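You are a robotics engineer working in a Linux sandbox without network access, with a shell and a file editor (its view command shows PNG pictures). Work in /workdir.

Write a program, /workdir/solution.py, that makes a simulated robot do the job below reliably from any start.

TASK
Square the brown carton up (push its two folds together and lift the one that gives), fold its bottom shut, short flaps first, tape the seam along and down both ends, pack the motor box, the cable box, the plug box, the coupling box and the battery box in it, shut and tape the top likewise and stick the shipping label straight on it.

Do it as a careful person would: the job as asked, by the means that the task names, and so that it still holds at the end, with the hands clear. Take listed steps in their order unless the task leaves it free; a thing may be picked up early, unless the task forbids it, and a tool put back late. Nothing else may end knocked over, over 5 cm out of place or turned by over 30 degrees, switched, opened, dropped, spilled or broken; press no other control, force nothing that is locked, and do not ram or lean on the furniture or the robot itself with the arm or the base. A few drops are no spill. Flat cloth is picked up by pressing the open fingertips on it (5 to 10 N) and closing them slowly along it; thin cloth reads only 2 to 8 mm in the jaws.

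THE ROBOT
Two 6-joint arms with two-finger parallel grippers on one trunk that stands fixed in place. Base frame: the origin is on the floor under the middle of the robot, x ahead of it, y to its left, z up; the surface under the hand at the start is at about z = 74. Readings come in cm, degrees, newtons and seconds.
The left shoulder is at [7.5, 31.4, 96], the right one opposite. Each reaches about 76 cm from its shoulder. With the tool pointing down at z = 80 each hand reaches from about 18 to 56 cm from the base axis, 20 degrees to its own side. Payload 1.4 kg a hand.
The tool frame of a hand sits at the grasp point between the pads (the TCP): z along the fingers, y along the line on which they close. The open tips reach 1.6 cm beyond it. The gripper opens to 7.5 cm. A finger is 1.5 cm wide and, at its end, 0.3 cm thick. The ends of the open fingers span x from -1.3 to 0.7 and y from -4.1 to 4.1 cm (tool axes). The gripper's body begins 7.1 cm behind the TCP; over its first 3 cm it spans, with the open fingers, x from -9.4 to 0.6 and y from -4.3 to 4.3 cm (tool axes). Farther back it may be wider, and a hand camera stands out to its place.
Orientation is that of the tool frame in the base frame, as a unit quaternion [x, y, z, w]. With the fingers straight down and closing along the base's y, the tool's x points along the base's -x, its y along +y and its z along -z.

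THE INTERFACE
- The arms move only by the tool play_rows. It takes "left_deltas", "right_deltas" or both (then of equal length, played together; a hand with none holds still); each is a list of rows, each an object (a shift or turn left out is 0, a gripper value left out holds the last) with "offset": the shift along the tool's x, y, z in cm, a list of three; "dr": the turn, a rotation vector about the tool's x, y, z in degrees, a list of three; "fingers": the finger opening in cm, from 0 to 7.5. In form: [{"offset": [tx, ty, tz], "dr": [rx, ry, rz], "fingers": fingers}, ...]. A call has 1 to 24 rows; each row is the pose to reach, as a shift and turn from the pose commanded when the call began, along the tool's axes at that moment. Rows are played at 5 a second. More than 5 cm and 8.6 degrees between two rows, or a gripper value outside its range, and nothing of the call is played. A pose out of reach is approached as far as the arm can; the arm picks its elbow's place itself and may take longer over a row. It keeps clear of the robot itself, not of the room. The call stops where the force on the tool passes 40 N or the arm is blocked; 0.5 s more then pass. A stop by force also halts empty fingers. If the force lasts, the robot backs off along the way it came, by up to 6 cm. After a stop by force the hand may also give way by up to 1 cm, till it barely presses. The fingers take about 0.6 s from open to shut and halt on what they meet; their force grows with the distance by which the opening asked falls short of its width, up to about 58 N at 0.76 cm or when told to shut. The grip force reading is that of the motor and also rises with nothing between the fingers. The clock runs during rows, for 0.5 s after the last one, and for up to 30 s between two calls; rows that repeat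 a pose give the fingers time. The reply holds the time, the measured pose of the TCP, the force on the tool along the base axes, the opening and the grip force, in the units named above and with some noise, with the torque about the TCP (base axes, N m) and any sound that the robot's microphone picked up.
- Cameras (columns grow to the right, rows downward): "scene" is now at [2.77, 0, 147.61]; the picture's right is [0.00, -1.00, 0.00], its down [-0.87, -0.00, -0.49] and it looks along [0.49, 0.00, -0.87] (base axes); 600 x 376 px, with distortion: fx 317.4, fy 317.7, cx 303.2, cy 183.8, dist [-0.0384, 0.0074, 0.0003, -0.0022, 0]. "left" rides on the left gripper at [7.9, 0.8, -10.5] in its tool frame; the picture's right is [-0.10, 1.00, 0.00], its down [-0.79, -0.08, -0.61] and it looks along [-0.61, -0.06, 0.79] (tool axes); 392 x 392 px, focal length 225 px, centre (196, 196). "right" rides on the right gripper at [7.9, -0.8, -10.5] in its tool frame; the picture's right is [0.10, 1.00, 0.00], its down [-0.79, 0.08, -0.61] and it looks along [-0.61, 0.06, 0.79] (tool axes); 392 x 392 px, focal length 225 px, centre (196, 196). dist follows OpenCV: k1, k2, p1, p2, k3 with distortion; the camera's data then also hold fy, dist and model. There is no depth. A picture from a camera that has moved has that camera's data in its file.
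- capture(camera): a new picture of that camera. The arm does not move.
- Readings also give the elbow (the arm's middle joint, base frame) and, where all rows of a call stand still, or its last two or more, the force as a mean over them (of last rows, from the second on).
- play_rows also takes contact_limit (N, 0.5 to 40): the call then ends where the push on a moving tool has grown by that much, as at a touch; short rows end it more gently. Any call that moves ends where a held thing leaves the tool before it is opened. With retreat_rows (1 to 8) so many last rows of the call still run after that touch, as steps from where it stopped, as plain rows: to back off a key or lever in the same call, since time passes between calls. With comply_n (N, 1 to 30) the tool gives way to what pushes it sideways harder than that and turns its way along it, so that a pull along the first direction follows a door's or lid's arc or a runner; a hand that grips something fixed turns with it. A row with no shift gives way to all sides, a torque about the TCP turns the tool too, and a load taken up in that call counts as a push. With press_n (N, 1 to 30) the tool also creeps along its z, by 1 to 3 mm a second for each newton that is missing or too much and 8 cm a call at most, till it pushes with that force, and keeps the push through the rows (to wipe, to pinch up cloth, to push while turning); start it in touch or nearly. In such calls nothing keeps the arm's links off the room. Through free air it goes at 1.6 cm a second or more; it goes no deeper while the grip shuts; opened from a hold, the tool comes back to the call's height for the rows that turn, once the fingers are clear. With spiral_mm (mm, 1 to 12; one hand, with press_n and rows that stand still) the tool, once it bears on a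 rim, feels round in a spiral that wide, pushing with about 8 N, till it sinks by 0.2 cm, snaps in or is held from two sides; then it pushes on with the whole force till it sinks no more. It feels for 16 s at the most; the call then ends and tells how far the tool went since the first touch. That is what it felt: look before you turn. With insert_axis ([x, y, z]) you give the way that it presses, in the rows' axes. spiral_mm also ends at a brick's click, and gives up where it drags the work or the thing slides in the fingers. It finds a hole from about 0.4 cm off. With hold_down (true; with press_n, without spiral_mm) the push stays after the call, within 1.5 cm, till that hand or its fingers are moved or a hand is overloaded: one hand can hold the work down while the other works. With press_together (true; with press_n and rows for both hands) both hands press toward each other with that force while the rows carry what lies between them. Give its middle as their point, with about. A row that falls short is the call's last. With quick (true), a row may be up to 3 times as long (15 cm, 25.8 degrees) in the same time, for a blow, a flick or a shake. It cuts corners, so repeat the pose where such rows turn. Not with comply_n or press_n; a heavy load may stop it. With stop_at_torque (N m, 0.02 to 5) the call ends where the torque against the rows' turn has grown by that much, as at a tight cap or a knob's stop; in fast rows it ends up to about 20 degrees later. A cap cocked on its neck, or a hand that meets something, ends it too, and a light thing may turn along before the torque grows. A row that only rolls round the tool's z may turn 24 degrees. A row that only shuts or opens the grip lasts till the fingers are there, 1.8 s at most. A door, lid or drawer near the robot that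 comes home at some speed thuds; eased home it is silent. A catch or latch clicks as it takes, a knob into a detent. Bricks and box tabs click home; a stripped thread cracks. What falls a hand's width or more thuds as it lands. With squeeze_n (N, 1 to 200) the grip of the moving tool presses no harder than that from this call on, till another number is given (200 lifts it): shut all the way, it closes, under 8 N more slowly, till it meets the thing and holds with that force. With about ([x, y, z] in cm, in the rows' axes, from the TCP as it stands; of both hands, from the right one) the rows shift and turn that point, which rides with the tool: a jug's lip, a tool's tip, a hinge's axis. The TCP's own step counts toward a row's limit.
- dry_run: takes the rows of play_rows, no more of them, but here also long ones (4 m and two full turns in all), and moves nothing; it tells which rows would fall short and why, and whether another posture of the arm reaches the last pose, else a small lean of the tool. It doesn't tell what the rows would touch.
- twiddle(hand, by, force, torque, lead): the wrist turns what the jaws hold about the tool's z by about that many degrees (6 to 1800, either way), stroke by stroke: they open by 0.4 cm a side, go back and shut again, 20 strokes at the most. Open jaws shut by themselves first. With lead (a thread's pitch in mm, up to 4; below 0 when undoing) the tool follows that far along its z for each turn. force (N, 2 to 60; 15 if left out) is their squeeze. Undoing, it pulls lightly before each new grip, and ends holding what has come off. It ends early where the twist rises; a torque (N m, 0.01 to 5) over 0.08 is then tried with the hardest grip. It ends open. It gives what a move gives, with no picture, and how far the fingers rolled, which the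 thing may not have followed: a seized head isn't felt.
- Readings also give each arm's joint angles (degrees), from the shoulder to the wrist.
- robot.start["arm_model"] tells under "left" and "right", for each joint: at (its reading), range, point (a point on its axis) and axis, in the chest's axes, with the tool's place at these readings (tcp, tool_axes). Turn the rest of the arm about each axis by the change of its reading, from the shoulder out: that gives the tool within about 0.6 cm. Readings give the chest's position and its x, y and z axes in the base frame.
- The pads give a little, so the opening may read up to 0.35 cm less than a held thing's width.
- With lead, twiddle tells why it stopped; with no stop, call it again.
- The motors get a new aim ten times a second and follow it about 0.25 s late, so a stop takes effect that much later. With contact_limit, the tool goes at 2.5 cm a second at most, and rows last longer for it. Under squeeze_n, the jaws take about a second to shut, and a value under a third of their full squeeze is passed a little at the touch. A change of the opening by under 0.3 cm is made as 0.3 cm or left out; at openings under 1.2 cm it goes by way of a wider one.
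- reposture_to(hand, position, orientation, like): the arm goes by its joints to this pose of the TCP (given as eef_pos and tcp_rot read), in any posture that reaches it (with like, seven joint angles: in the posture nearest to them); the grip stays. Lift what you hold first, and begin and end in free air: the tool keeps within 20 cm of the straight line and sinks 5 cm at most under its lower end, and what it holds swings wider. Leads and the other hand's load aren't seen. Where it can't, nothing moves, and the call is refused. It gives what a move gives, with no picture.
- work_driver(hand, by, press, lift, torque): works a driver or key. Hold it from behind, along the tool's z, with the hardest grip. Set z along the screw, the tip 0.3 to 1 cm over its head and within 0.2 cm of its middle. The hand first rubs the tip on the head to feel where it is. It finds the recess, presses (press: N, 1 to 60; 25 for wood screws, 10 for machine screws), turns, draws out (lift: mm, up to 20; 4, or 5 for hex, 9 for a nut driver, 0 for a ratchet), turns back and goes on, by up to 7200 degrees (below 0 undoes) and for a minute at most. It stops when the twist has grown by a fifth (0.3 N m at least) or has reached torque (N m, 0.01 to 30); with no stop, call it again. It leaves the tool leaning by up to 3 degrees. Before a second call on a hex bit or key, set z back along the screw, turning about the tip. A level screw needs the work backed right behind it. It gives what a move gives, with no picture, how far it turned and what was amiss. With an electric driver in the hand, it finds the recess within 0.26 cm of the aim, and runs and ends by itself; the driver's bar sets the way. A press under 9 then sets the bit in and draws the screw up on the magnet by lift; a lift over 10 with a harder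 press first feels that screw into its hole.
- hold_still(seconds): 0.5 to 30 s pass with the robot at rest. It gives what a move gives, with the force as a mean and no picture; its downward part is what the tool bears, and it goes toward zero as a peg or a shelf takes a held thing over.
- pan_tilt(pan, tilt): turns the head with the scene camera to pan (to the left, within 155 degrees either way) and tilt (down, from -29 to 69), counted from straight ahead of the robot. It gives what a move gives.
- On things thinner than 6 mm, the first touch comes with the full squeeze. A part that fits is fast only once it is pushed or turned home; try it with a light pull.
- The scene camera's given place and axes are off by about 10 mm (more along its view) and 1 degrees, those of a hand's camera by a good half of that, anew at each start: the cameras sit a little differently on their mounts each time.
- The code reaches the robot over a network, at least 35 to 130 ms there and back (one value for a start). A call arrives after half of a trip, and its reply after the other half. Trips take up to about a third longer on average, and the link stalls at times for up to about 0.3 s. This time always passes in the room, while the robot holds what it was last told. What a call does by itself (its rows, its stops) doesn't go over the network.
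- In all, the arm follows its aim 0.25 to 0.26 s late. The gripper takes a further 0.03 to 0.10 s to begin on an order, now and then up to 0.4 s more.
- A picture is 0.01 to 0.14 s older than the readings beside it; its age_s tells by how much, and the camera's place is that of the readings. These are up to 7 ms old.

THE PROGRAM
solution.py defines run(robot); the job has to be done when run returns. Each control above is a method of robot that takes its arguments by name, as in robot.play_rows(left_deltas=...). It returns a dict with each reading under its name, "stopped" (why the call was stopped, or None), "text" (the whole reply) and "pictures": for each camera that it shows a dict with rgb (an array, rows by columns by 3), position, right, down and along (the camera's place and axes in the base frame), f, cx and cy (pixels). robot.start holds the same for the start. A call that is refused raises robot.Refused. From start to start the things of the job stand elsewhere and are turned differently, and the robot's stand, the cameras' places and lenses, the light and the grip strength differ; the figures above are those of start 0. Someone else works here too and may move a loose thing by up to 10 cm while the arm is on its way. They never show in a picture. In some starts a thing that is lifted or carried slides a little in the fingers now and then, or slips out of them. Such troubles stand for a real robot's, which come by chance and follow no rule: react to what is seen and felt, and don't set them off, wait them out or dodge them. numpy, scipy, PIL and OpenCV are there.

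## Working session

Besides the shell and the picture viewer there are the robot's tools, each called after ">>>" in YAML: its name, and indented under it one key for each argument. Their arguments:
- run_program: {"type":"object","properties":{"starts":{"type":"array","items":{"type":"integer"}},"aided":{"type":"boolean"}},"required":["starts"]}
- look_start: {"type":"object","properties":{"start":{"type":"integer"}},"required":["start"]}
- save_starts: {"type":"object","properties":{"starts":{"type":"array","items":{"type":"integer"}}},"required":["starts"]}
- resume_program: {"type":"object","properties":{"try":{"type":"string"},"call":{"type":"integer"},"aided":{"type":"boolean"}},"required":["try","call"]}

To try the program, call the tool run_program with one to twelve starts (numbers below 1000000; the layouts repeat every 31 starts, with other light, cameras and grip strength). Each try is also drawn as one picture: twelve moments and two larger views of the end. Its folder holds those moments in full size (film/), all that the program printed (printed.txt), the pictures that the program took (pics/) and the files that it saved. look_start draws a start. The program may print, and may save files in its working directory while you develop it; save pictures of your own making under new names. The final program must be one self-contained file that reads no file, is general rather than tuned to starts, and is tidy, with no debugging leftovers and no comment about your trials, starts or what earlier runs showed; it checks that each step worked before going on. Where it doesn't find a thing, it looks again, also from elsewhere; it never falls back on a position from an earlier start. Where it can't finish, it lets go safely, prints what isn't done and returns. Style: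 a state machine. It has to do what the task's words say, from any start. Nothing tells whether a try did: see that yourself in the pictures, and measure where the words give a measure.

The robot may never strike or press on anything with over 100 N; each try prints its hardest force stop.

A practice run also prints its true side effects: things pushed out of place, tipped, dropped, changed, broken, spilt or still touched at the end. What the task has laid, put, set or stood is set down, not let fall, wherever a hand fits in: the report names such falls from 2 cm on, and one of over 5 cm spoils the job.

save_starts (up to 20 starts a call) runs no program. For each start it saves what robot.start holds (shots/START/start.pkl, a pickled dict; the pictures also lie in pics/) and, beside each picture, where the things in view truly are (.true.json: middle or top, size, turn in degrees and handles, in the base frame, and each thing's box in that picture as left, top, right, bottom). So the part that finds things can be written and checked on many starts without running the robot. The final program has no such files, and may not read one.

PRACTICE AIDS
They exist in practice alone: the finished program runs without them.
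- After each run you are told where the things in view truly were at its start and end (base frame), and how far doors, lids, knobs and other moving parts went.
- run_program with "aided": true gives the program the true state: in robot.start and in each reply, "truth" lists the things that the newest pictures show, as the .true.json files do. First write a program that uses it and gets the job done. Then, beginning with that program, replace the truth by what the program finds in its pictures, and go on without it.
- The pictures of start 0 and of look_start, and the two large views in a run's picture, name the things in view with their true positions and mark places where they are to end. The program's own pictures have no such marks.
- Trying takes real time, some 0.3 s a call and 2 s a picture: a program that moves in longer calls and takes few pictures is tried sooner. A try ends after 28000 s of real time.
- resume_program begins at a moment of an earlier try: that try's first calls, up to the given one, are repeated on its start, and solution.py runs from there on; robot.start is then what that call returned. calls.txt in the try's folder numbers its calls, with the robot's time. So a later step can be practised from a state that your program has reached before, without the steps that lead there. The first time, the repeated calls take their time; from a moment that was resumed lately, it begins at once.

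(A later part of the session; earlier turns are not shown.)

View /workdir/runs/152_start20/film.png

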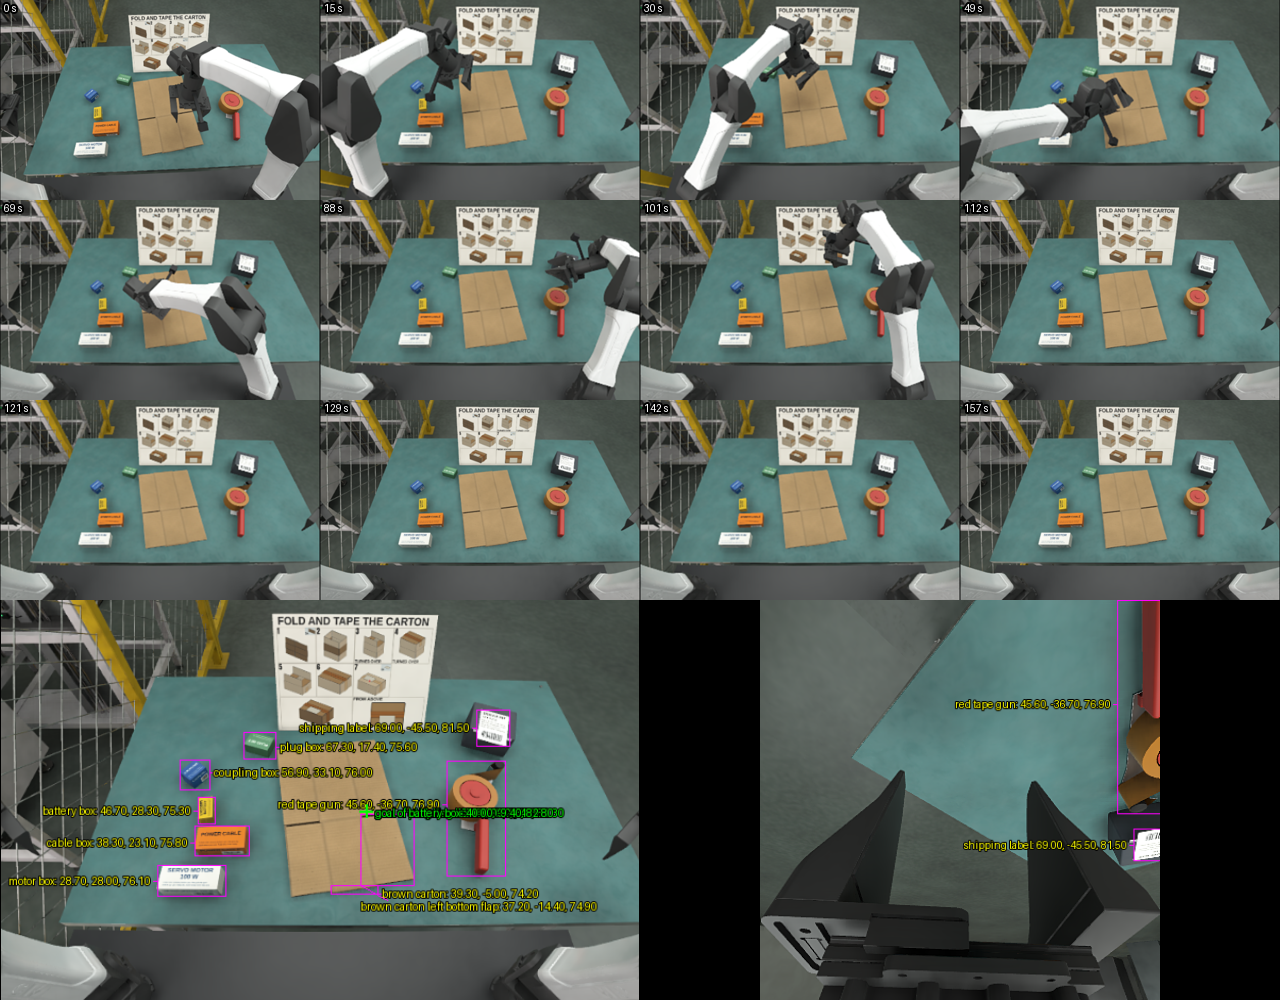

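View /workdir/runs/152_start22/film.png

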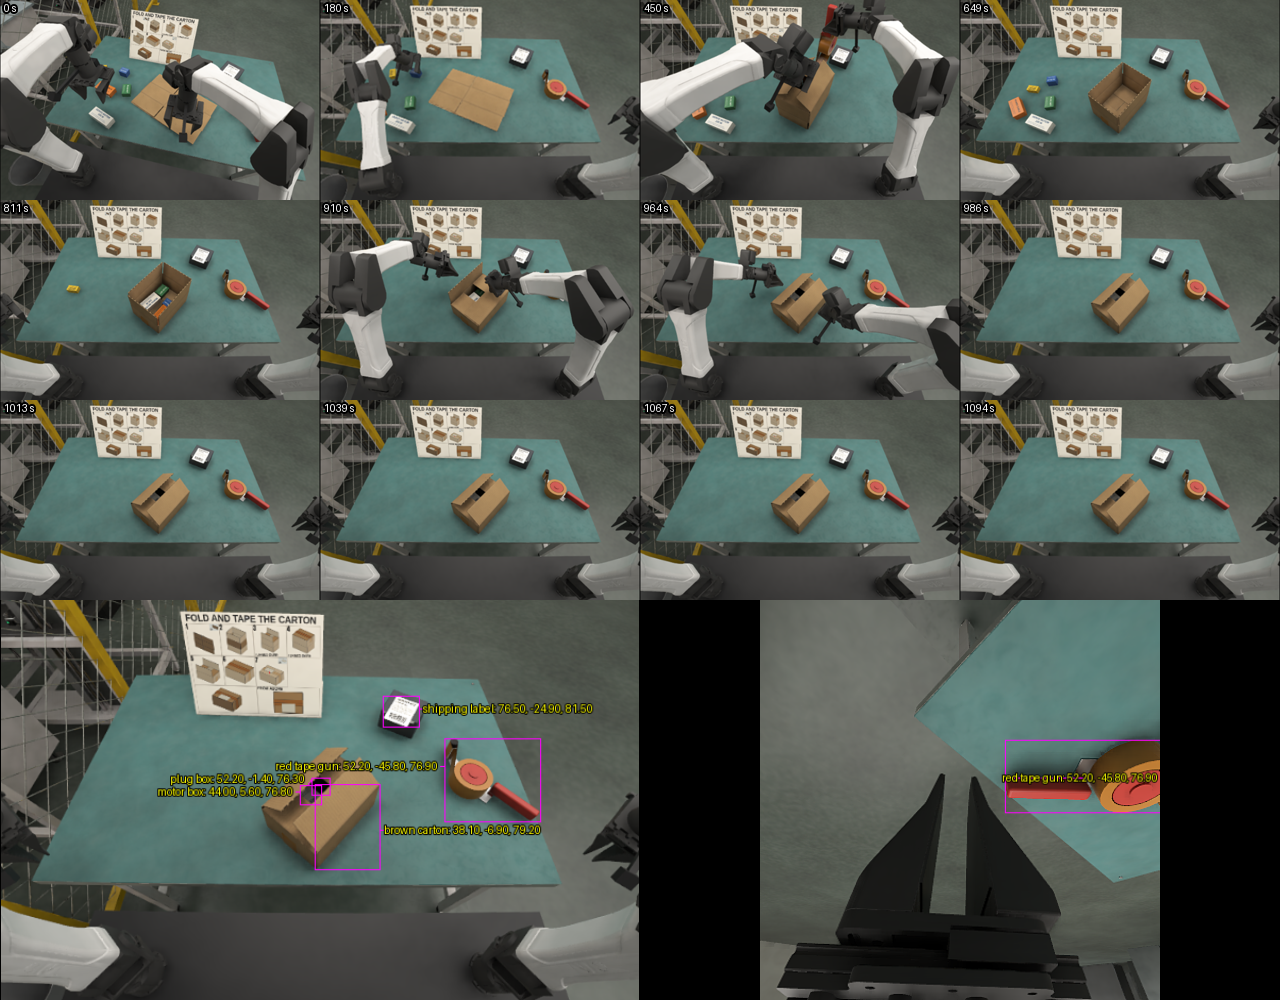

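View /workdir/runs/152_start28/film.png

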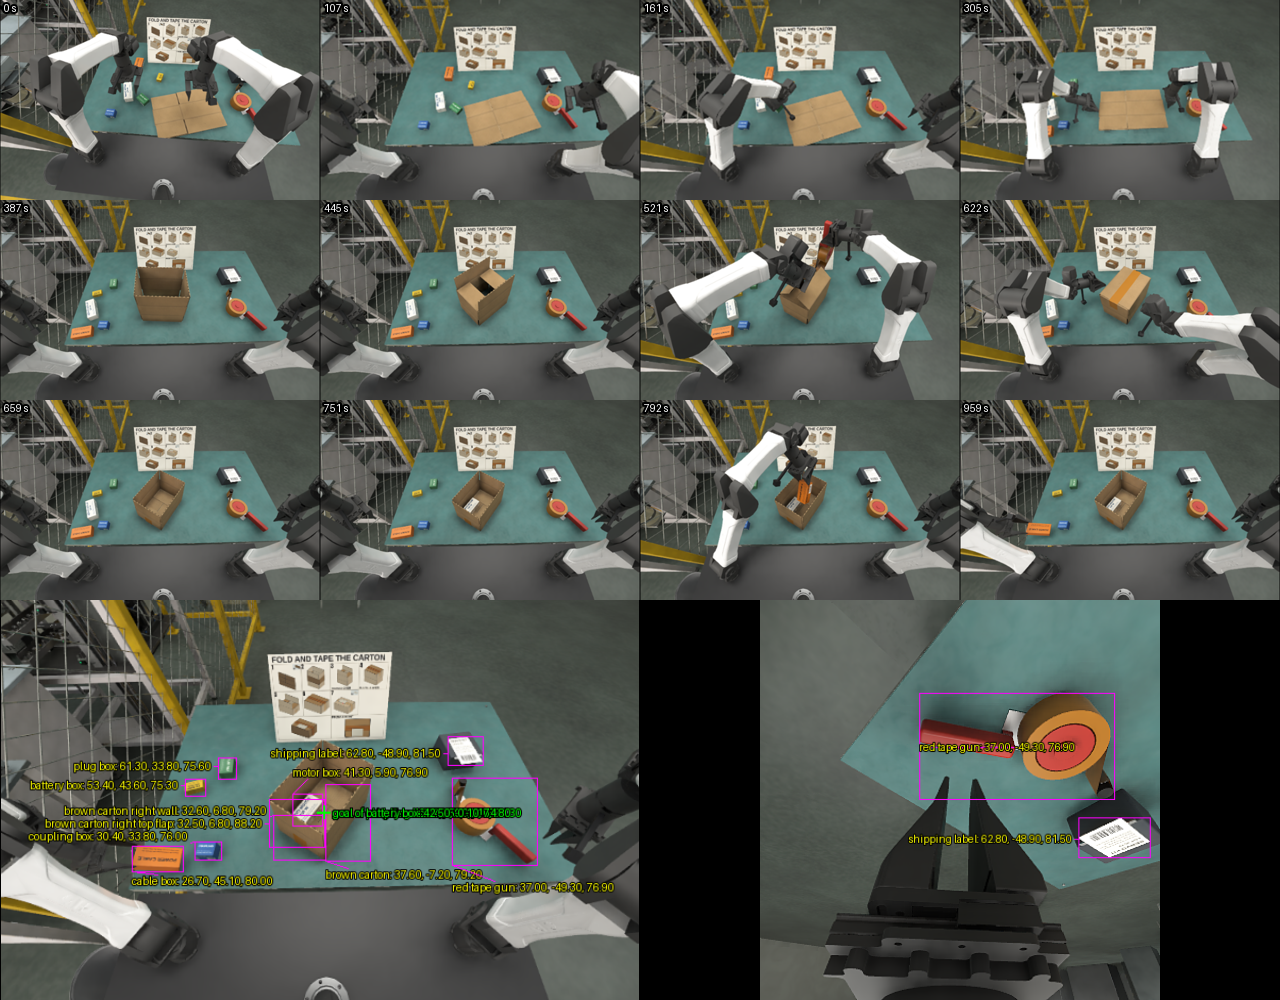

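```bash
cd /workdir; cat new/job.py | sed -n 1,420p
```

```text
def flap_path(C, flap, keys, angles, force, along=0):
    """Poses and pushes that fold a flap through these angles.

    keys give, for some angles, the fingertips' distance from the hinge and their heading, lean and roll."""
    out, distance, hinge = FLAPS[flap]
    poses, pushes = [], []
    for angle in angles:
        r, heading, lean, roll = (np.interp(angle, [key[0] for key in keys], column) for column in np.array(keys).T[1:])
        face = out * cos(angle) + Z * sin(angle)
        p = out * distance + Z * hinge + r * (Z * cos(angle) - out * sin(angle)) + 0.25 * face + along * X
        poses.append(C @ tip(p, aim(heading, lean, roll)))
        pushes.append(-C[:3, :3] @ face * force * np.clip(angle / 20 + 0.15, 0, 1))
    return poses, pushes


def box_grip(size, lean, offset, heading=0):
    """The tool's pose in a box's frame."""
    depth = min(0.7 + 0.02 * lean, size[2] - 2.1)
    return pose(turn(Z, heading) @ vec(offset, 0, size[2] / 2 - depth), aim(heading, lean))


def box_grips(size, leans):
    """The grips that fit a box, each with its width."""
    return [(box_grip(size, lean, offset, 90 * k), size[1 - k % 2]) for k in range(4) if size[1 - k % 2] < 6.1
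            for lean in leans for offset in {0, -max(size[k % 2] / 2 - 2.5, 0)}]


def gun_grip(lean, along, depth, heading):
    """The tool's pose in the gun's frame, on the handle, with the fingers leaning toward the nose."""
    R = turn(Y, -lean) @ aim(heading, 0)
    return pose(vec(along, HANDLE[1], 0) + R[:, 2] * depth, R)


class Job:
    """The state machine. A state is a method that does one step, checks it and gives the next state."""
    STATES = {"calibrate": "measure the cameras and the arms", "survey": "find the things",
              "stage_gun": "lay the tape gun ready", "clear": "make room for the carton", "slide": "slide the flat carton to its place",
              "square": "square the carton up", "turn_over": "stand the carton bottom up", "true_up": "make its corners square",
              "bottom_short": "fold the bottom's short flaps", "bottom_long": "fold the bottom's long flaps", "tape_bottom": "tape the bottom",
              "turn_upright": "turn the carton upright", "pack": "pack the boxes",
              "top_short": "fold the top's short flaps", "top_long": "fold the top's long flaps", "tape_top": "tape the top",
              "label": "stick the label on", "rub_label": "rub the label down", "return_gun": "put the tape gun back"}
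    TRIES = 6

    # Where the carton is worked on (x, y, yaw).
    OPENING, ACROSS, TAPING, PACKING, LABELLING = (41, 0, 2), (42, 0, -90), (45, -2, -33), (42.5, 0, -34), (48, 3, 25)
    TAPING_GRIP = gun_grip(15, -5.3, 1.2, 180)
    GUN_GRIPS = [gun_grip(lean, along, 0.6, heading) for lean, along, heading in
                 ((0, -6.5, 0), (0, -6.5, 180), (20, -6, 0), (-20, -7.5, 180), (35, -5.5, 0), (-33, -9, 180), (48, -5.5, 0), (-45, -12, 180))]

    # Corner angle, push, right tip below its fold, left tip up its wall, and the hands' leans.
    SQUARING = [(5, 9, 0, 0, 56, 0), (8, 14, 0, 0, 56, 0), (15, 19, 0, 0, 56, 0), (22, 9, 0, 0, 54, 0), (32, 6, 0, 0, 50, 0),
                (45, 4, 0.5, 0, 46, 0), (60, 3, 1.5, 0, 44, 0), (75, 3, 2.5, 0, 40, 0), (80, 2, 2.5, 1.5, 38, 0), (90, 2, 2.5, 2, 40, 0),
                (105, 3, 3, 4, 52, 10), (120, 3, 3, 5, 62, 20), (137, 6, 3, 6, 68, 25), (120, 1, 3, 5, 62, 20), (100, 0, 3, 5, 62, 10)]

    # A box's place in the carton (x, y), how far beyond it and how tilted toward the middle it goes in, and the lean and offset of its grip.
    SLOTS = {"motor": (-3.6, 4.9, 0, 17, 8, 4.1), "cable": (-4.4, -4.4, 0, 15, 2, 3.6), "plug": (7.3, 5.1, 0, 20, 33, -1.3),
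             "coupling": (2.7, -3.5, 2.6, 13, 20, 0), "battery": (8.4, -4.3, 0, 20, 39, -0.7)}

    def __init__(self, robot):
        self.bench = Bench(robot)
        self.rig, self.eyes, self.room = self.bench.rig, self.bench.eyes, self.bench.room
        self.gun_home = self.gun_ready = None
        self.packed = []
        self.state, self.failures = "calibrate", collections.Counter()

    def run(self):
        while self.state != "done":
            self.step()
            if self.failures[self.state] >= self.TRIES:
                names = list(self.STATES)
                print("Not done:", "; ".join(self.STATES[name] for name in names[names.index(self.state):]))
                return
        print("The carton is packed, taped and labelled.")

    def step(self):
        try:
            if self.bench.hold:
                self.bench.let_go()
            self.state = getattr(self, self.state)()
        except Trouble as trouble:
            print("Could not %s: %s." % (self.STATES[self.state], trouble))
            self.failures[self.state] += 1
            for _ in range(3):
                with contextlib.suppress(Trouble):
                    self.bench.let_go()
                    break

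    # Making ready

    def calibrate(self):
        self.room.things["unknown"] = [block(pose((60, 0, TABLE + 4)), (90, 130, 8)), block(pose((80, 0, TABLE + 16)), (28, 130, 32))]
        self.rig.park()
        self.bench.note_carton(self.eyes.calibrate(), "lying")
        return "survey"

    def survey(self):
        self.eyes.surroundings(self.eyes.capture("scene"))
        self.bench.look("gun", "label", *BOXES)
        del self.room.things["unknown"]
        return "stage_gun"

    def site(self):
        """Balls that cover the room which the carton and the hands need until the carton stands."""
        frames, ways = self.sliding()
        sheet = np.array([(x, y, 2, 2.5) for x in np.linspace(-12.5, 12.5, 8) for y in np.linspace(-28.5, 12, 13)])
        hands = [self.lane(paths[h], 0, h, 0.7) for paths in (ways, self.squaring(*self.OPENING, 0)[0]) for h in HANDS]
        return np.vstack([placed(F, sheet) for F in frames] + hands + [(*self.PACKING[:2], TABLE, 19)])

    def elbow_room(self, name, T, site):
        """The gap from a thing at T to the site, and its least gap to another thing or the table's edge."""
        blocks = self.bench.blocks(name, T)
        points = corners(blocks[:1] if name == "gun" else blocks)[0]
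        balls = GUN_BALLS if name == "gun" else box_balls(self.eyes.size[name])
        others = leeway(placed(T, balls), self.room.blocks(("table", "trunk", "carton", name)))
        return leeway(site, blocks), min(others, min(map(self.eyes.inside_table, points)) + 1)

    def stage_gun(self):
        """Turn the gun so that the right hand can take it as it must for taping."""
        bench = self.bench
        bench.look("gun", "carton")
        site = self.site()

        def merit(G):
            free, apart = self.elbow_room("gun", G, site)
            if min(free, apart) < 0:
                return min(free, apart) - 200
            poses = [back(G @ grip, way) for grip in (self.GUN_GRIPS[0], self.TAPING_GRIP) for way in (0, 7)]
            return self.rig.rate("right", poses, 5.5, ["gun"]) + 3 * min(free, 2) + 3 * min(apart, 4)
        self.gun_ready = max((flat(x, y, yaw, GUN_HEIGHT) for x in range(28, 53, 3) for y in range(-55, -30, 3) for yaw in range(35, 80, 10)), key=merit)
        self.move_gun(self.gun_ready, 3, 12)
        return "clear"

    def gun_way(self, goal):
        """How to take the gun, its grip then, and where to lay it: at its goal or, if no one grip serves both places, part of the way round.

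        A far gun is taken with the fingers tilted about its handle, and turns with them as they shut."""
        def rate(T):
            return min(self.rig.rate("right", [T, back(T, 7)], 5.5, ["gun"]), 12)
        ways = [(rate(self.bench.place["gun"] @ taking) - 0.1 * i - abs(tilt) / 4, taking, grip) for i, grip in enumerate(self.GUN_GRIPS)
                for tilt in (0, -24, 24) for taking in [pose(HANDLE, turn(X, tilt)) @ pose(-HANDLE) @ grip]]
        stops = [flat(x, y, bearing(goal[:3, 0]) + off, GUN_HEIGHT) for off in (0, -40, 40, -80, 80, -120, 120) for x in (38, 44, 32) for y in (-45, -52, -38)]
        for G in [goal] + [G for G in stops if leeway(placed(G, GUN_BALLS), self.room.blocks(("table", "gun"))) > 1]:
            for merit, taking, grip in sorted(ways, key=first, reverse=True):
                if merit > -6 and rate(G @ grip) > 3:
                    return taking, grip, G
        raise Trouble("the gun cannot be got at")

    def move_gun(self, goal, *tolerance):
        bench = self.bench
        for _ in range(4):
            bench.look("gun")
            if self.gun_home is not None and near(bench.place["gun"], goal, *tolerance):
                return
            taking, grip, stop = self.gun_way(goal)
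            bench.pick("right", "gun", taking, 2.1, 200)
            bench.carry("right", "gun", grip, bench.hold[3])
            if self.gun_home is None:
                self.gun_home = bench.hold[3]
            bench.put(stop)
        raise Trouble("the gun does not lie as it is put")

    def clear(self):
        """Move the boxes that lie where the carton is made, or that it would cut off from the left arm."""
        bench = self.bench
        bench.look("carton")
        site = self.site()
        needed = [name for name in BOXES if self.elbow_room(name, bench.place[name], site)[0] < 0]
        far = [name for name in BOXES if self.distance(name) > 55 or bench.place[name][1, 3] < 22]
        if self.rearrange(needed, far, BOXES, site):
            self.failures["clear"] += 0.2
            return "clear"
        if needed:
            raise Trouble("the %s box cannot be got at" % needed[0])
        return "square" if self.laid_out() else "slide"

    def distance(self, name):
        return np.linalg.norm((self.bench.place[name][:3, 3] - self.rig.arm["left"].base)[:2])

    def rearrange(self, needed, wanted, loose, site):
        """Move one of the boxes that must or should go, or a loose one that lies in the hand's lane to them. Tells whether there was a way to."""
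        place, lanes, drawings = self.bench.place, {}, {}
        astray = sorted({*needed, *wanted}, key=self.distance)
        for name in astray:
            grips = self.grips(name, [name]) or self.grips(name, BOXES)
            if grips:
                lanes[name] = self.lane([back(place[name] @ grips[0][0], way) for way in (0, 3.5, 7)], 7.5)
            elif drawing := self.drawing(name):
                path, route = drawings[name] = drawing
                lanes[name] = np.vstack([self.lane(path, 0)] + [placed(B, box_balls(self.eyes.size[name]), 1.2) for B in route[1:]])
        for name in sorted(loose, key=self.distance):
            others = [lane for other, lane in lanes.items() if other != name]
            if name in astray or any(self.elbow_room(name, place[name], lane)[0] < 0 for lane in others):
                if self.restage(name, np.vstack([site] + others)):
                    return True
        for name, (path, route) in drawings.items():
            if leeway(lanes[name], self.room.blocks(("table", "trunk", "carton", name))) > -0.9:
                self.draw_in(name, path, route[-1])
                return True
        return any(self.restage(name, site) for name in astray) or any(self.restage(name, site, True) for name in needed)

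    def lane(self, path, opening, hand="left", swell=1.0):
        centres, radii = self.room.balls(hand, np.array([self.rig.solve(hand, T) for T in path]), opening)
        return np.vstack([np.column_stack([row, radii + swell]) for row in centres])

    def packing_grip(self, name, B):
        """How well a box at B can be taken as it must be for its slot when its turn comes, and its frame the better way round."""
        size, gone = self.eyes.size[name], list(BOXES)[:list(BOXES).index(name) + 1]
        grip = box_grip(size, *self.SLOTS[name][4:])
        frames = [B @ flat(0, 0, yaw, 0) for yaw in (0, 180)]
        rates = [self.rig.rate("left", [F @ grip, back(F @ grip, 7)], min(size[1] + 3.3, 7.5), gone) for F in frames]
        return max(rates), frames[int(np.argmax(rates))], grip

    def rate_grip(self, B, grip, width, skip):
        T = B @ grip
        return self.rig.rate("left", [T, back(T, 7), up(back(T, 2), 3)], min(width + 3.3, 7.5), skip)

    def spare_reach(self, name, B):
        return max(self.rig.arm["left"].ik(B @ grip)[1] for grip, _ in box_grips(self.eyes.size[name], (15, 30, 40)))

    def grips(self, name, skip, least=5):
        """The grips with which a box can be taken where it lies, each with its width, the best first."""
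        arm, B = self.rig.arm["left"], self.bench.place[name]
        farther = pose(1.5 * unit(B[:3, 3] - arm.base)) @ B
        grips = [grip for grip in box_grips(self.eyes.size[name], (-30, -15, 0, 15, 30, 40, 45)) if arm.ik(farther @ grip[0])[1] > 0]
        rated = [(self.rate_grip(B, *grip, skip), grip) for grip in grips]
        return [grip for rate, grip in sorted(rated, key=lambda r: 2 * np.linalg.norm(r[1][0][:2, 3]) - r[0]) if rate > least]

    def restage(self, name, site, makeshift=False):
        """Set a box down where it is out of the way and can be taken for packing. Tells whether there was a way to.

        As a makeshift, the fingers may come close to other things and any place out of the way will do."""
        bench, base = self.bench, self.rig.arm["left"].base
        grips, spots = self.grips(name, [name], 0 if makeshift else 5)[:6], []
        for r, angle, yaw in itertools.product(range(21, 58 if makeshift else 55, 3), range(-8, 66, 6), range(-60, 91, 30)) if grips else ():
            S = box_pose((*(base + turn(Z, angle) @ (r * X))[:2], angle + yaw), self.eyes.size[name])
            free, apart = self.elbow_room(name, S, site)
            if free > 1.2 and apart > 1.5 and S[1, 3] > 24:
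                rate = self.packing_grip(name, S)[0]
                spots.append((min(rate, 20) / 3 + min(apart, 5) + 0.5 * min(free, 3) - abs(yaw) / 45 - gap(bench.place[name], S)[0] / 25, rate, S))
        for _, rate, S in sorted(spots, key=lambda spot: (spot[1] <= 8, -spot[0])):
            for (grip, width), yaw in itertools.product(grips, (0, 180)) if rate > 8 or makeshift else ():
                if self.rate_grip(S @ flat(0, 0, yaw, 0), grip, width, [name]) > 8:
                    bench.pick("left", name, grip, width, 35)
                    bench.regauge((3, 25))
                    bench.put(S @ flat(0, 0, yaw, 0))
                    return True
        return False

    def route(self, name, veer, steps):
        """The poses of a box that is drawn toward the left arm, veering for the first steps, till it can be gripped or meets the carton."""
        route, points = [self.bench.place[name]], box_balls(self.eyes.size[name])[:, :3]
        least = min(distances(apply(route[0], points), self.room.things["carton"]).min() - 0.1, 1.3)
        while len(route) < 3 or len(route) < 14 and self.spare_reach(name, route[-1]) < 16:
            heading = bearing(route[-1][:3, 3] - self.rig.arm["left"].base) + veer * (len(route) <= steps)
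            B = pose(turn(Z, heading) @ X * -2) @ route[-1]
            if distances(apply(B, points), self.room.things["carton"]).min() < least:
                break
            route.append(B)
        return route

    def drawing(self, name):
        """How a finger hooked over its edge draws a far box nearer, or a box at the trunk away from it: the hand's poses and the box's."""
        rig, size, B = self.rig, self.eyes.size[name], self.bench.place[name]
        if self.distance(name) > 35:
            routes = [(self.route(name, veer, steps), veer) for veer, steps in [(0, 0), *itertools.product((-20, -40, -55), (2, 4, 7, 13))]]
            route, veer = max(routes, key=lambda r: min(self.spare_reach(name, r[0][-1]), 16) - len(r[0]) + r[1] / 30)
            behind, hands = bearing(B[:3, 3] - rig.arm["left"].base), [(45, 0), *itertools.product((55, 62, 68), (90, -90))]
        else:
            route, veer = [pose(way * X) @ B for way in (0, 2, 4, 6)], 0
            behind, hands = 180, [(lean, roll) for lean in (35, 45, 55) for roll in (0, 180)]

        def hook(off, aside, lean, roll):
            d = turn(Z, behind + off) @ X
            start, run = aside * np.cross(Z, d) @ B[:3, :2], d @ B[:3, :2]
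            edge = ((vec(*size[:2]) / 2 - start * np.sign(run)) / (np.abs(run) + 1e-6)).min()
            p = aside * np.cross(Z, d) + d * (edge + 0.7) + Z * (size[2] / 2 - 0.7 * cos(lean) / sin(lean))
            points = [B[:3, 3] + 3 * Z - d, B[:3, 3] + Z] + [T[:3, 3] for T in route] + [route[-1][:3, 3] + 4 * Z]
            path = [tip(p + point, aim(behind + off, lean, roll)) for point in points]
            rates = [min(rig.rate("left", path, 0, skip), 14) for skip in (BOXES, [name])]
            return rates[0] > 2, rates[0] + 0.3 * rates[1] - 2 * abs(aside) - lean / 5 - abs(off - veer / 2) / 10, path
        fit, _, path = max((hook(off, aside, *hand) for off in (0, -15, 15, -30) for aside in (0, -1, 1, -1.8, 1.8) for hand in hands),
                           key=lambda hook: hook[:2])
        return (path, route) if fit and len(route) > 1 else None

    def draw_in(self, name, path, goal):
        bench, rig = self.bench, self.rig
        before = bench.place[name]
        rig.reach({"left": path[0]}, {"left": 0})
        bench.confirm("left", name)
        path = [bench.place[name] @ inv(before) @ T for T in path]
        rig.follow({"left": path[1:2]})
        rig.settle("left")
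        rig.follow({"left": path[2:]}, step=1, push={"left": [-3 * Z] * (len(path) - 3) + [NONE]})
        bench.note(name, goal)

    # Making the carton

    def laid_out(self):
        return self.bench.carton[3] > 10 or near(flat(*self.bench.carton[:3]), flat(*self.OPENING), 2.5, 6)

    def sliding(self):
        """The frames of the flat carton on the way to its place, and the poses of the hands that lead it by its folds."""
        frames = [blend(flat(*self.bench.carton[:3]), flat(*self.OPENING), t) for t in np.linspace(0, 1, 4)]
        keys = [(frames[0], 2, 5), (frames[0], 2, 1.2), (frames[0], 2, 0.1), *((F, 0, 0.1) for F in frames), (frames[-1], 1, 0.2), (frames[-1], 2, 4)]

        def way(h, along, pitch):
            R = turn(Y, -pitch) @ aim(0, 0)
            path = [F @ tip((along, SIDE[h] * (20.9 + clear) - 8.5, z + 0.7 * abs(sin(pitch))), R) for F, clear, z in keys]
            return min(self.rig.rate(h, path, 0, ["table", "carton", "gun", *BOXES]), 16) - abs(pitch) / 3 - abs(along) / 4, path
        options = [{h: max((way(h, along, pitch) for pitch in range(-20, 31, 10)), key=first) for h in HANDS} for along in (0, -8, 8)]
        ways = max(options, key=lambda ways: min(map(first, ways.values())))
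        return frames, {h: ways[h][1] for h in HANDS}

    def slide(self):
        """Bring the flat carton to where both hands lie right for squaring it."""
        bench, rig = self.bench, self.rig
        frames, ways = self.sliding()
        self.failures["slide"] += 0.5
        bench.approach({h: ways[h][0] for h in HANDS}, dict.fromkeys(HANDS, 0))
        rig.follow({h: ways[h][1:2] for h in HANDS})
        rig.settle(*HANDS)
        pushes = {h: [-3 * Z] + [-5 * SIDE[h] * F[:3, 1] - 2.5 * Z for F in frames] + [NONE] * 2 for h in HANDS}
        rig.follow({h: ways[h][2:] for h in HANDS}, step=0.7, deg=2, push=pushes)
        bench.note_carton((*self.OPENING, bench.carton[3]))
        return "clear"

    def squaring(self, x, y, yaw, corner):
        """Poses and pushes for the hands that open the carton and bend it past square.

        The left fingertip is planted on the table and the carton is pushed up to it: any higher, it would press the fold shut."""
        F = flat(x, y, yaw) @ pose(0.9 * Y)
        keys = [key for key in self.SQUARING if key[0] > corner + 2 or key[0] > 90]
        poses, pushes = ({h: [] for h in HANDS} for _ in range(2))
        for angle, force, depth, rise, *leans in [(corner if corner > 10 else 0, 4, *keys[0][2:])] + keys:
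            r = 17 - depth * (angle > 90)
            left = vec(0, 12.3 - rise * cos(angle), 0.1 + rise * sin(angle))
            right = vec(0, -11.8 - r * cos(angle) - 0.15 * depth, max(r * sin(angle) - depth * (angle <= 90) - 0.3, 0.1))
            push = F[:3, :3] @ unit(right - left) * force
            poses["left"].append(F @ tip(left, aim(-90, leans[0], -90)))
            poses["right"].append(F @ tip(right, aim(90, leans[1], 90)))
            pushes["left"].append(push - np.interp(angle, (22, 60), (7, 2)) * (rise == 0) * Z)
            pushes["right"].append(-push - 2 * (angle == 0) * Z)
        for h in HANDS:
            out, (wide, down) = F[:3, 1] * SIDE[h], (0, 7) if h == "left" and corner < 70 else (2.4, 1.5)
            poses[h] = [pose(wide * out + z * Z) @ poses[h][0] for z in (5, 1.2, 0)] + poses[h] + [pose(7 * out + 2 * Z) @ poses[h][-1]]
            pushes[h] = [NONE, NONE, -down * Z] + pushes[h] + [NONE]
        return poses, pushes

    def square(self):
        """Push the folds together, lift the right one, and bend the walls past square so that they stay."""
        bench, rig = self.bench, self.rig
        bench.look("carton")
        if not self.laid_out():
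            return "clear"
        poses, pushes = self.squaring(*bench.carton)

        def go(part, step=1.2):
            """Gives the distance between the fingertips."""
            rig.follow({h: poses[h][part] for h in HANDS}, step=step, deg=4, push={h: pushes[h][part] for h in HANDS}, most_give=20)
            return np.linalg.norm(apply(rig.now["left"], TIP) - apply(rig.now["right"], TIP))
        bench.approach({h: poses[h][0] for h in HANDS}, dict.fromkeys(HANDS, 0))
        go(slice(1, 2))
        rig.settle(*HANDS)
        span = go(slice(2, 4), 0.35)
        if bench.carton[3] < 10:
            if rig.lag("left")[2] > 0.6 or span - go(slice(4, -10), 0.7) < 1.3:
                go(slice(3, 1, -1))
                raise Trouble("its folds do not give")
            go(slice(-10, -3))
        else:
            go(slice(4, -3))
        rig.wait(3)
        go(slice(-3, None))
        bench.note_carton((*bench.carton[:3], 87))
        bench.look("carton")
        if not 78 < bench.carton[3] < 102:
            raise Trouble("its corners stand at %.0f degrees" % bench.carton[3])
        return "turn_over"

    def clamping(self, half, stations, cant=0.0):
        """Poses and pushes that lead the carton between the backs of two fingers, and how well the arms can take them.

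        A station gives the point midway between the fingers, the direction of the left one from there, and their spin about that line.
        Canted, each finger touches with one corner of its tip, so that the carton is free to swing. A steeper finger would slip."""
        start, stop = stations[0], stations[-1]
        weight = sum(WEIGHT[name] for name in self.packed)
        squeeze, lift = 8 + 0.4 * weight, 0.45 * weight
        keys = ([(start[0] + 3 * Z, *start[1:], 3, 0, 0), (*start, 1.5, 0, 0), (*start, 0, 0, 0), (*start, 0, squeeze, 0)]
                + [(*station, 0, squeeze, lift) for station in stations[1:-1]] + [(*stop, 0, squeeze, 0), (*stop, 0.3, 0, 0), (*stop, 4, 0, 0)])

        def way(h, angle):
            poses, pushes = [], []
            for p, line, spin, clear, inward, upward in keys:
                out = SIDE[h] * line
                R = turn(line, angle + spin) @ tool(np.cross(line, Z) * cos(31) - out * sin(31), -Z - cant * out)
                poses.append(tip(p + out * (half + clear) - 0.55 * np.sign(cant) * R[:, 0], R))
                pushes.append(upward * Z - inward * out)
            return self.rig.rate(h, poses, 0, ["carton", *self.packed]), poses, pushes
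        ways = {h: max((way(h, angle) for angle in range(0, 160, 5)), key=first) for h in HANDS}
        return min(w[0] for w in ways.values()), ways

    def clamp(self, rate, ways, detour=()):
        """Lead the carton along a way. Where it has not come down at the end, the hands go on through the detour's shifts from there."""
        rig = self.rig
        if rate < -15:
            raise Trouble("the hands cannot get at the carton's sides")

        def go(part, step, shifts=(NONE,)):
            poses = {h: [pose(shift) @ T for shift in shifts for T in ways[h][1][part]] for h in HANDS}
            rig.follow(poses, step=step, deg=2, push={h: ways[h][2][part] for h in HANDS})
            rig.wait(1.5)
        self.bench.approach({h: ways[h][1][0] for h in HANDS}, dict.fromkeys(HANDS, 0))
        rig.follow({h: ways[h][1][1:2] for h in HANDS})
        rig.settle(*HANDS)
        go(slice(2, 6), 0.5)
        go(slice(6, -2), 0.6)
        if detour and np.mean([np.linalg.norm(rig.lag(h)) for h in HANDS]) > 1.5:
```

```bash
cd /workdir; sed -n 420,760p new/job.py
```

```text
        if detour and np.mean([np.linalg.norm(rig.lag(h)) for h in HANDS]) > 1.5:
            go(slice(-3, -2), 0.6, detour)
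        go(slice(-2, None), 1.5)

    def swing(self, half, start, stop, foot, ahead, sense=1):
        """Lift the carton off its middle, so that its weight swings it over, and tip it down over the edge that hangs lowest.

        start and stop are stations. That edge ends foot behind the point held; it is first put down farther ahead than that.
        A carton that has swung too far is lifted again and tipped down the other way."""
        way, height = sense * np.cross(stop[1], Z), stop[0][2] - TABLE
        arc = [(ahead - foot + foot * cos(t) - height * sin(t), foot * sin(t) + height * (cos(t) - 1) + 0.1)
               for t in np.linspace(bearing((height, foot)) - 3, 0, 6)]
        arc = [(0, 21.5 - height), (arc[0][0], 21.5 - height), *arc, (0, 0)]
        stations = [(p, *start[1:]) for p in np.linspace(start[0], stop[0] + Z * arc[0][1], 3)]
        stations += [(stop[0] + way * x + Z * z, *stop[1:]) for x, z in arc[1:]]
        self.clamp(*self.clamping(half, stations, 0.2), [Z * z - way * x for x, z in arc])

    def move_carton(self, place, skew=15):
        """Bring the standing carton to its place, held by its long or its short walls as the arms can, and give its frame.

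        Lifted, it also loses a skew. After a failure it is placed more exactly."""
        bench = self.bench

        def plan(C, E, half, line, share):
            frames = [C] + [up(blend(C, E, t), 0.4) for t in np.linspace(0, 1, 5)] + [E]
            clamping = self.clamping(half, [(apply(F, 2 * Z), F[:3, :3] @ line, 0) for F in frames])
            return clamping[0] + 30 * share * (clamping[0] > 0), clamping, E
        for ease in (0.6 if self.failures[self.state] >= 1 and self.state != "pack" else 1, 1, 1.2, 1.4, 1.6):
            C, D = bench.look("carton"), standing(place, bench.stance)
            if near(C, D, 1.5 * ease, 5 * ease) and abs(bench.carton[3] - 90) < skew * ease:
                return C
            holds = (8.9, turn(Z, 90 - bench.carton[3]) @ Y), (12.3, -X)
            _, clamping, E = max((plan(C, blend(C, D, share), *hold, share) for share in (1, 0.75, 0.5) for hold in holds), key=first)
            self.clamp(*clamping)
            bench.note_carton((*E[:2, 3], bearing(E[:3, 0]), 90, *bench.carton[4:]))
        raise Trouble("the carton does not come to its place")

    def turn_over(self):
        """The left finger takes hold a little lower than the right, so that their squeeze props the carton open."""
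        bench = self.bench
        C = bench.look("carton")
        if bench.stance == "lying":
            sense, stop = np.sign(C[0, 2]), vec(*self.ACROSS[:2], MIDDLE["bottom up"] + 2.8)
            self.swing(12.4, (apply(C, -2.6 * Z), sense * unit(C[:3, 0] - 0.02 * Z), 0), (stop, Y, 0), 8.7, 0, sense)
            bench.note_carton((*self.ACROSS, 90, *OPEN), "bottom up")
        if bench.toppled(self.ACROSS):
            raise Trouble("it has fallen over")
        return "bottom_short"

    def true_up(self):
        """Take a standing carton that has sheared by its short flaps, and bend its walls past square once more."""
        bench, rig = self.bench, self.rig
        bench.look("carton")
        self.failures["true_up"] += 1
        start, past = bench.carton[:4], 90 + 42 * np.sign(90 - bench.carton[3])
        keys = [start * (1 - t) + vec(*self.ACROSS[:2], past - 180, past) * t for t in np.linspace(0, 1, 6)] + [vec(*self.ACROSS, 90)]

        def way(h, lean):
            path = [pose(apply(standing(key, bench.stance), (-12.05 * SIDE[h], 0, 10)), aim(key[2] + 180 - key[3], lean)) for key in keys]
            path = [up(path[0], 7), path[0], *(up(T, 0.6) for T in path[1:]), path[-1], up(path[-1], 7)]
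            return rig.rate(h, path, 4, ["carton"]), path
        paths = {h: max((way(h, lean) for lean in range(20, 61, 5)), key=first)[1] for h in HANDS}

        def go(part, opening):
            rig.follow({h: paths[h][part] for h in HANDS}, step=0.8, deg=3)
            for h in HANDS:
                rig.grip(h, opening, 6, squeeze_n=200)
        bench.approach({h: paths[h][0] for h in HANDS}, dict.fromkeys(HANDS, 4))
        go(slice(1, 2), 0)
        go(slice(2, -3), 0)
        go(slice(-3, -1), 4)
        go(slice(-1, None), 4)
        bench.note_carton((*keys[-1], *bench.carton[4:]))
        return "bottom_short"

    def fold(self, C, work, angles, force, extra=None):
        """Lead flaps through these angles; work gives each hand's flap, its keys and the place along it."""
        paths = {h: flap_path(C, flap, keys, angles, force + (extra[h] if extra else 0), along) for h, (flap, keys, along) in work.items()}
        self.rig.follow({h: path[0] for h, path in paths.items()}, step=1.1 if force else 2, push={h: path[1] for h, path in paths.items()})

    def before_flaps(self, C, work):
        """Bring the fingers to the outside of standing flaps."""
        goals = {h: pose(3 * C[:3, :3] @ FLAPS[flap][0]) @ flap_path(C, flap, keys, [-3], 0, along)[0][0] for h, (flap, keys, along) in work.items()}
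        self.bench.approach(goals, dict.fromkeys(work, 0))

    def check_folded(self, work, most=2.5):
        for h, (flap, _, _) in work.items():
            if np.linalg.norm(self.rig.lag(h)) > most:
                raise Trouble("the %s flap does not give" % flap)

    def crease(self, C, work, angles, force, rest, most=2.5):
        """Fold two flaps that face each other, hold them so that the creases set, and let them come back to rest.

        After each run of angles, a finger that has fallen behind is given more push: else it would slide down its flap."""
        self.before_flaps(C, work)
        extra = dict.fromkeys(work, 0)
        for run in angles:
            self.fold(C, work, run, force, extra)
            for h, (flap, _, _) in work.items():
                extra[h] = np.clip(extra[h] + 2.5 * self.rig.lag(h) @ C[:3, :3] @ FLAPS[flap][0], 0, 4.5)
        self.check_folded(work, most)
        self.rig.wait(4)
        self.leave_flaps(C, work, angles[-1][-1], rest)

    def leave_flaps(self, C, work, angle, rest):
        self.fold(C, work, np.linspace(angle, rest - 25, 5), 0)
        self.rig.follow({h: [up(back(self.rig.aimed(h), 3), 1.5)] for h in work})
        self.bench.note_flaps(**{flap: rest for flap, _, _ in work.values()})

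    def bottom_short(self):
        """The fingers begin with their backs, which grip: between their slippery ends the carton would fold up again."""
        self.bench.look("carton")
        if abs(self.bench.carton[3] - 90) > 8 and max(self.bench.carton[5::2]) < 25 and self.failures["true_up"] < 3:
            return "true_up"
        C = self.move_carton(self.ACROSS, 5.5)
        keys = np.array([(0, 7.3, 36, 50, -41), (20, 7.3, 48, 36, -23), (40, 7, 67, 26, 0), (95, 5.5, 0, 33, 0), (150, 5.5, 0, 15, 0)])
        self.crease(C, {"left": ("near", keys, 0), "right": ("far", keys * (1, 1, -1, 1, -1) + (0, 0, 180, 0, 0), 0)},
                    [np.linspace(-3, 154, 12)], 3, 92)
        return "bottom_long"

    def bottom_long(self):
        C = self.move_carton(self.TAPING)
        work = {h: (h, [(0, 7, heading, 60, 0), (90, 7, heading, 42, 0)], 0) for h, heading in (("left", -50), ("right", 90))}
        self.crease(C, work, [np.linspace(-3, 92, 12)], 5, 54)
        return "tape_bottom"

    def tape(self):
        """Run the gun up the far end, along the seam and down the near end, while the left hand holds the flaps and the carton."""
        bench, rig = self.bench, self.rig
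        if self.failures[self.state]:
            with contextlib.suppress(Trouble):
                return self.check_tape()
        self.move_gun(self.gun_ready, 3, 12)
        self.move_carton(self.TAPING)
        bench.pick("right", "gun", self.TAPING_GRIP, 2.1, 200)
        top, drift = up(bench.frame(), LID), np.zeros(3)

        def gun_at(x, z, pitch):
            R = np.column_stack([vec(-cos(pitch), 0, -sin(pitch)), vec(sin(pitch), 0, -cos(pitch)), -Y])
            return top @ pose(vec(x, 0, z) - drift - R @ ROLLER, R) @ bench.hold[2]

        def roll(*keys):
            """A key gives the roller's place along the seam and over the top, the gun's pitch, and the push along and up. Gives the height reached."""
            rig.follow({"right": [gun_at(*key[:3]) for key in keys]}, step=1, deg=3,
                       push={"right": [top[:3, :3] @ vec(key[3], 0, key[4]) for key in keys]})
            _, aside, height = apply(inv(top) @ rig.now["right"], rig.point["right"])
            drift[1] = np.clip(drift[1] + 0.6 * aside, -1, 1)
            return height

        def left_at(x, y, z, heading, lean):
            return top @ tip((x, y, z), aim(heading, lean))
        rig.travel({"right": pose((-10, -18, 7)) @ gun_at(17, -4, 92)})
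        bench.approach({"right": gun_at(17, -4, 92), "left": left_at(-7, 0, 8, 0, 35)}, {"left": 7.5})
        bench.regauge((2, 10))
        rig.follow({"left": [left_at(-7, 0, z, 0, 35) for z in (4, 0.1, 0)]}, step=1, push={"left": [NONE, -8 * Z, -14 * Z]})
        if rig.lag("left")[2] > 1.5:
            raise Trouble("the flaps do not lie flat")
        bench.note_flaps(**dict(zip(FLAPS, SHUT)))
        roll((15, -5.3, 92, 0, 0))
        rig.settle("right")
        roll((13.6, -5.3, 92, 0, 0), (13.5, -5.3, 92, -7, 0), (13.5, -1.7, 92, -7, 0.7))
        roll((13.5, -1.5, 92, -1.5, 0.7), (13.4, 1.2, 93, -1, 0.7), (12, 1.6, 95, -0.5, 0))
        if abs(roll((11.7, 1.15, 96, -0.5, -7), (8, 1.15, 100, -1, -8), (3, 1.15, 100, -1, -8)) - 1.15) > 1.5:
            raise Trouble("the roller does not run on the seam")
        rig.follow({"left": [left_at(-7, 0, 0, 0, 35), left_at(-8.5, 1, 4, 0, 38), left_at(-8.5, 14, 7, 0, 38)]}, step=2, fingers={"left": 7.5})
        roll((-4, 1.15, 120, -1, -8))
        roll((-10.5, 1.15, 148, -1, -7))
        rig.travel({"left": left_at(0.5, 7, 4, -62, 62)}, {"left": 0})
        rig.follow({"left": [left_at(1, 3, z, -65, 62) for z in (1.5, 0.2, 0)]}, step=1, push={"left": [NONE, NONE, -14 * Z]})
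        roll((-11.5, 1.15, 150, -1, -6))
        if not any(roll((-13, 0.8, 150, -0.7 * pull, -3)) < 0.6 for pull in range(1, 7)):
            raise Trouble("the roller does not come over the edge")
        roll((-13.7, -1.2, 150, 0.5, -1), (-13.5, -1.6, 150, 7, -0.5))
        roll((-13.5, -5.1, 150, 8, -0.7))
        roll((-13.5, -5.1, 150, 0, 0), (-16.5, -5, 144, 0, 0))
        rig.follow({"right": [pose(-3 * top[:3, 1]) @ gun_at(-22.3, -4, 121)]}, step=1, deg=3)
        rig.follow({"left": [left_at(1, 3, 0, -65, 62), left_at(0.5, 7, 5, -62, 62)]})
        rig.park("left")
        bench.put(self.gun_ready)
        self.check_tape()

    def check_tape(self):
        bench, eyes = self.bench, self.eyes
        top = up(bench.look("carton"), LID)
        if not eyes.taped(eyes.capture("scene"), apply(top, np.outer(range(-10, 11, 2), X)), top[:3, 1]):
            raise Trouble("the tape does not cover the whole seam")
        bench.note_flaps(**dict(zip(FLAPS, SHUT)))
        for hand, end in (("left", "near"), ("right", "far")):
            out, distance, _ = FLAPS[end]
            points = apply(top, [out * (distance + 0.2) - depth * Z for depth in (1.3, 2.5, 3.7)])
            if not any(eyes.taped(pic, points, top[:3, 1]) for pic in eyes.views(hand, points[1], 3, top[:3, :3] @ out)):
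                raise Trouble("there is no tape down the %s end" % end)

    def tape_bottom(self):
        self.tape()
        return "turn_upright"

    def turn_upright(self):
        bench = self.bench
        C = bench.look("carton")
        D = standing(self.PACKING, "upright")
        self.swing(8.9, (apply(C, (-2.6, 0, -3.2)), C[:3, 1], 0), (apply(D, (2.6, 0, 3.2)), D[:3, 1], 30), 14.8, 3)
        bench.note_carton((*self.PACKING, 90, *OPEN), "upright")
        bench.look("carton")
        return "pack"

    # Packing and closing

    def way_in(self, slot, grip, opening):
        """Poses of the hand, from over the carton down to near a slot, that keep it and the box clear of walls and flaps."""
        arm, C = self.rig.arm["left"], self.bench.frame()
        gaps = self.rig.gauge("left", opening)
        moves = list(itertools.product((-1.5, 0, 1.5), (-1.5, 0, 1.5), (-8, -4, 0, 4), (-5, 0, 5)))
        path = [up(slot @ grip, 5)]
        for _ in range(6):
            T = path[-1]
            poses = [pose(T[:3, 3] + C[:3, :3] @ vec(x, y, 2.8), turn(C[:3, 1], pitch) @ turn(C[:3, 0], side) @ T[:3, :3]) for x, y, pitch, side in moves]
            Q, margins = zip(*(arm.ik(T) for T in poses))
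            merit = np.minimum(np.minimum(gaps(np.array(Q)).min((1, 2)), np.array(margins) / 6), 2.5) - np.abs(moves) @ (0.03, 0.03, 0.01, 0.01)
            path.append(poses[int(np.argmax(merit))])
        return path[::-1]

    def pack(self):
        """Put the next box in."""
        bench, rig = self.bench, self.rig
        name = next(name for name in BOXES if name not in self.packed)
        C = self.move_carton(self.PACKING)
        if name not in bench.seen:
            bench.look(name)
        if np.all(np.abs(apply(inv(C), bench.place[name][:3, 3])[:2]) < (12, 8.5)):
            return self.note_packed(name, bench.place.pop(name))
        rate, bench.place[name], grip = self.packing_grip(name, bench.place[name])
        if rate < 6:
            if not self.rearrange([name], (), BOXES.keys() - self.packed, np.array([(*self.PACKING[:2], TABLE, 21)])):
                raise Trouble("the %s box cannot be got at" % name)
            self.failures["pack"] += 0.2
            return "pack"
        size, (x, y, beyond, tilt, _, _) = self.eyes.size[name], self.SLOTS[name]
        edge = vec(0, -np.sign(y) * size[1] / 2, -size[2] / 2)
        slot = C @ pose((x, y + edge[1], FLOOR), turn(X, tilt * np.sign(y))) @ pose(-edge)
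        entry = pose(beyond * C[:3, 0]) @ slot
        bench.pick("left", name, grip, size[1], 35)
        bench.approach({"left": self.way_in(entry, grip, size[1])[0]}, {})
        grip = bench.regauge((1.3, 14))
        path = self.way_in(entry, grip, size[1])
        try:
            rig.follow({"left": path})
            if not any(self.sinks(pose(farther * C[:3, 0]) @ entry @ grip) for farther in (0, 0.9, -0.7)):
                raise Trouble("the %s box catches on its way down" % name)
            bench.lower(slot)
            rig.follow({"left": [up(slot @ grip, 2.5)]})
        finally:
            rig.follow({"left": [T for T in path[::-1] if T[2, 3] > rig.now["left"][2, 3]] or path[:1]}, step=2)
        return self.note_packed(name, C @ pose((x, y, FLOOR + size[2] / 2)))

    def sinks(self, T):
        """Whether the left hand comes down freely to just above T. If not, it goes up again."""
        rig = self.rig
        rig.follow({"left": [up(T, 5)]})
        rig.settle("left")
        rig.follow({"left": [up(T, 1.2)]}, step=1)
        if rig.lag("left")[2] < 0.85:
            return True
        rig.follow({"left": [up(T, 5)]})
        return False

    def note_packed(self, name, B):
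        self.packed.append(name)
        self.room.things[name] = [block(B, self.eyes.size[name])]
        return "pack" if len(self.packed) < len(BOXES) else "top_short"

    def top_short(self):
        C = self.move_carton(self.PACKING)
        work = {"left": ("near", [(0, 6.9, 0, 60, 0), (80, 6, 0, 45, 0), (118, 6, 0, 35, 0)], 0),
                "right": ("far", [(0, 7, 105, 40, 90), (60, 6, 105, 20, 90), (118, 6, 105, 10, 90)], 0)}
        angles = (-3, 8, 15), (20,), (25,), (30,), (37,), (45,), (55, 65), np.linspace(75, 116, 5)
        self.crease(C, work, angles, 3.5 + min(self.failures["top_short"], 2), 69, 1.7)
        if not near(C, self.bench.look("carton"), 2.5, 10):
            raise Trouble("the carton has slid away from the fingers")
        return "top_long"

    def top_long(self):
        """The left hand holds both short flaps down, with its fingertips and its camera's housing, till the right flap lies over them."""
        bench, rig = self.bench, self.rig
        C = self.move_carton(self.PACKING) if self.failures["top_long"] else bench.look("carton")
        if self.failures["top_long"] > self.failures["top_short"] and max(bench.carton[4::2]) < 25:
            self.failures["top_short"] += 1
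            return "top_short"
        right, left = ({h: (h, [(0, 7.5, heading, 65, 0), (90, 7, heading, 45, 0)], along)} for h, heading, along in (("right", 90, 5), ("left", -50, -1)))

        def brace(z, y=3.6):
            return C @ tip((7.8, y, z), aim(0, 49, 5))
        bench.approach({"left": brace(12.7)}, {"left": 0})
        rig.carry("left", point=vec(3, 0, -3))
        rig.follow({"left": [brace(8.7)]}, step=1)
        rig.settle("left")
        rig.follow({"left": [brace(4.7), brace(2.5), brace(2.5)]}, step=1, push={"left": [-3 * Z, -9 * Z, -13 * Z]})
        self.before_flaps(C, right)
        self.fold(C, right, (-3, 8, 20, 35, 48, 60), 7.5)
        self.check_folded(right)
        rig.follow({"left": [brace(3.7), brace(8.7), brace(14.7, 6.6)]})
        rig.carry("left")
        self.fold(C, right, (70, 80, 90), 7)
        rig.press({"right": -12 * Z})
        bench.note_flaps(right=90, far=90, near=90)
        self.before_flaps(C, left)
        self.fold(C, left, (-3, 8, 20, 35, 50, 65, 80, 91), 7.5)
        self.check_folded(left)
        rig.press(dict.fromkeys(HANDS, -10 * Z))
        rig.wait(3)
        self.leave_flaps(C, {**left, **right}, 91, 52)
        return "tape_top"

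    def tape_top(self):
        self.tape()
        return "label"

    def stuck_label(self):
        """The pose of the label in the frame of the carton's top, if it lies there."""
        top = up(self.bench.look("carton"), LID)
        guesses = [(*apply(top, (x, y, 0))[:2], bearing(top[:3, 0])) for x in (0, -3, 3) for y in (-3.7, 0)]
        L = self.eyes.label(self.eyes.capture("scene"), guesses, height=top[2, 3])
        return None if L is None else inv(top) @ L

    def rub(self, top, *points, force=5):
        """Stroke the label with the left fingertips through these points (x, y, z on the carton's top), pressing where z is 0."""
        self.rig.follow({"left": [top @ tip(p, aim(-90, 42)) for p in points]}, step=1.2, push={"left": [-force * Z * (p[2] == 0) for p in points]})

    def label(self):
        """Draw the label off its feeder by its free end, lay it beside the seam and tack its far half down."""
        bench, rig = self.bench, self.rig
        if self.failures["label"] and self.stuck_label() is not None:
            return "rub_label"
        self.move_carton(self.LABELLING)
        bench.look("carton", "label")

        def grip(heading, roll):
            return tip((-3.7, 0, 0.2), aim(heading, 68, roll))

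        def taking(*hold):
            return [bench.place["label"] @ pose((-way, 0, 0.8 * rise)) @ grip(*hold) for way, rise in ((5, 1), (0, 0), (2, 2), (8, 8))]
```

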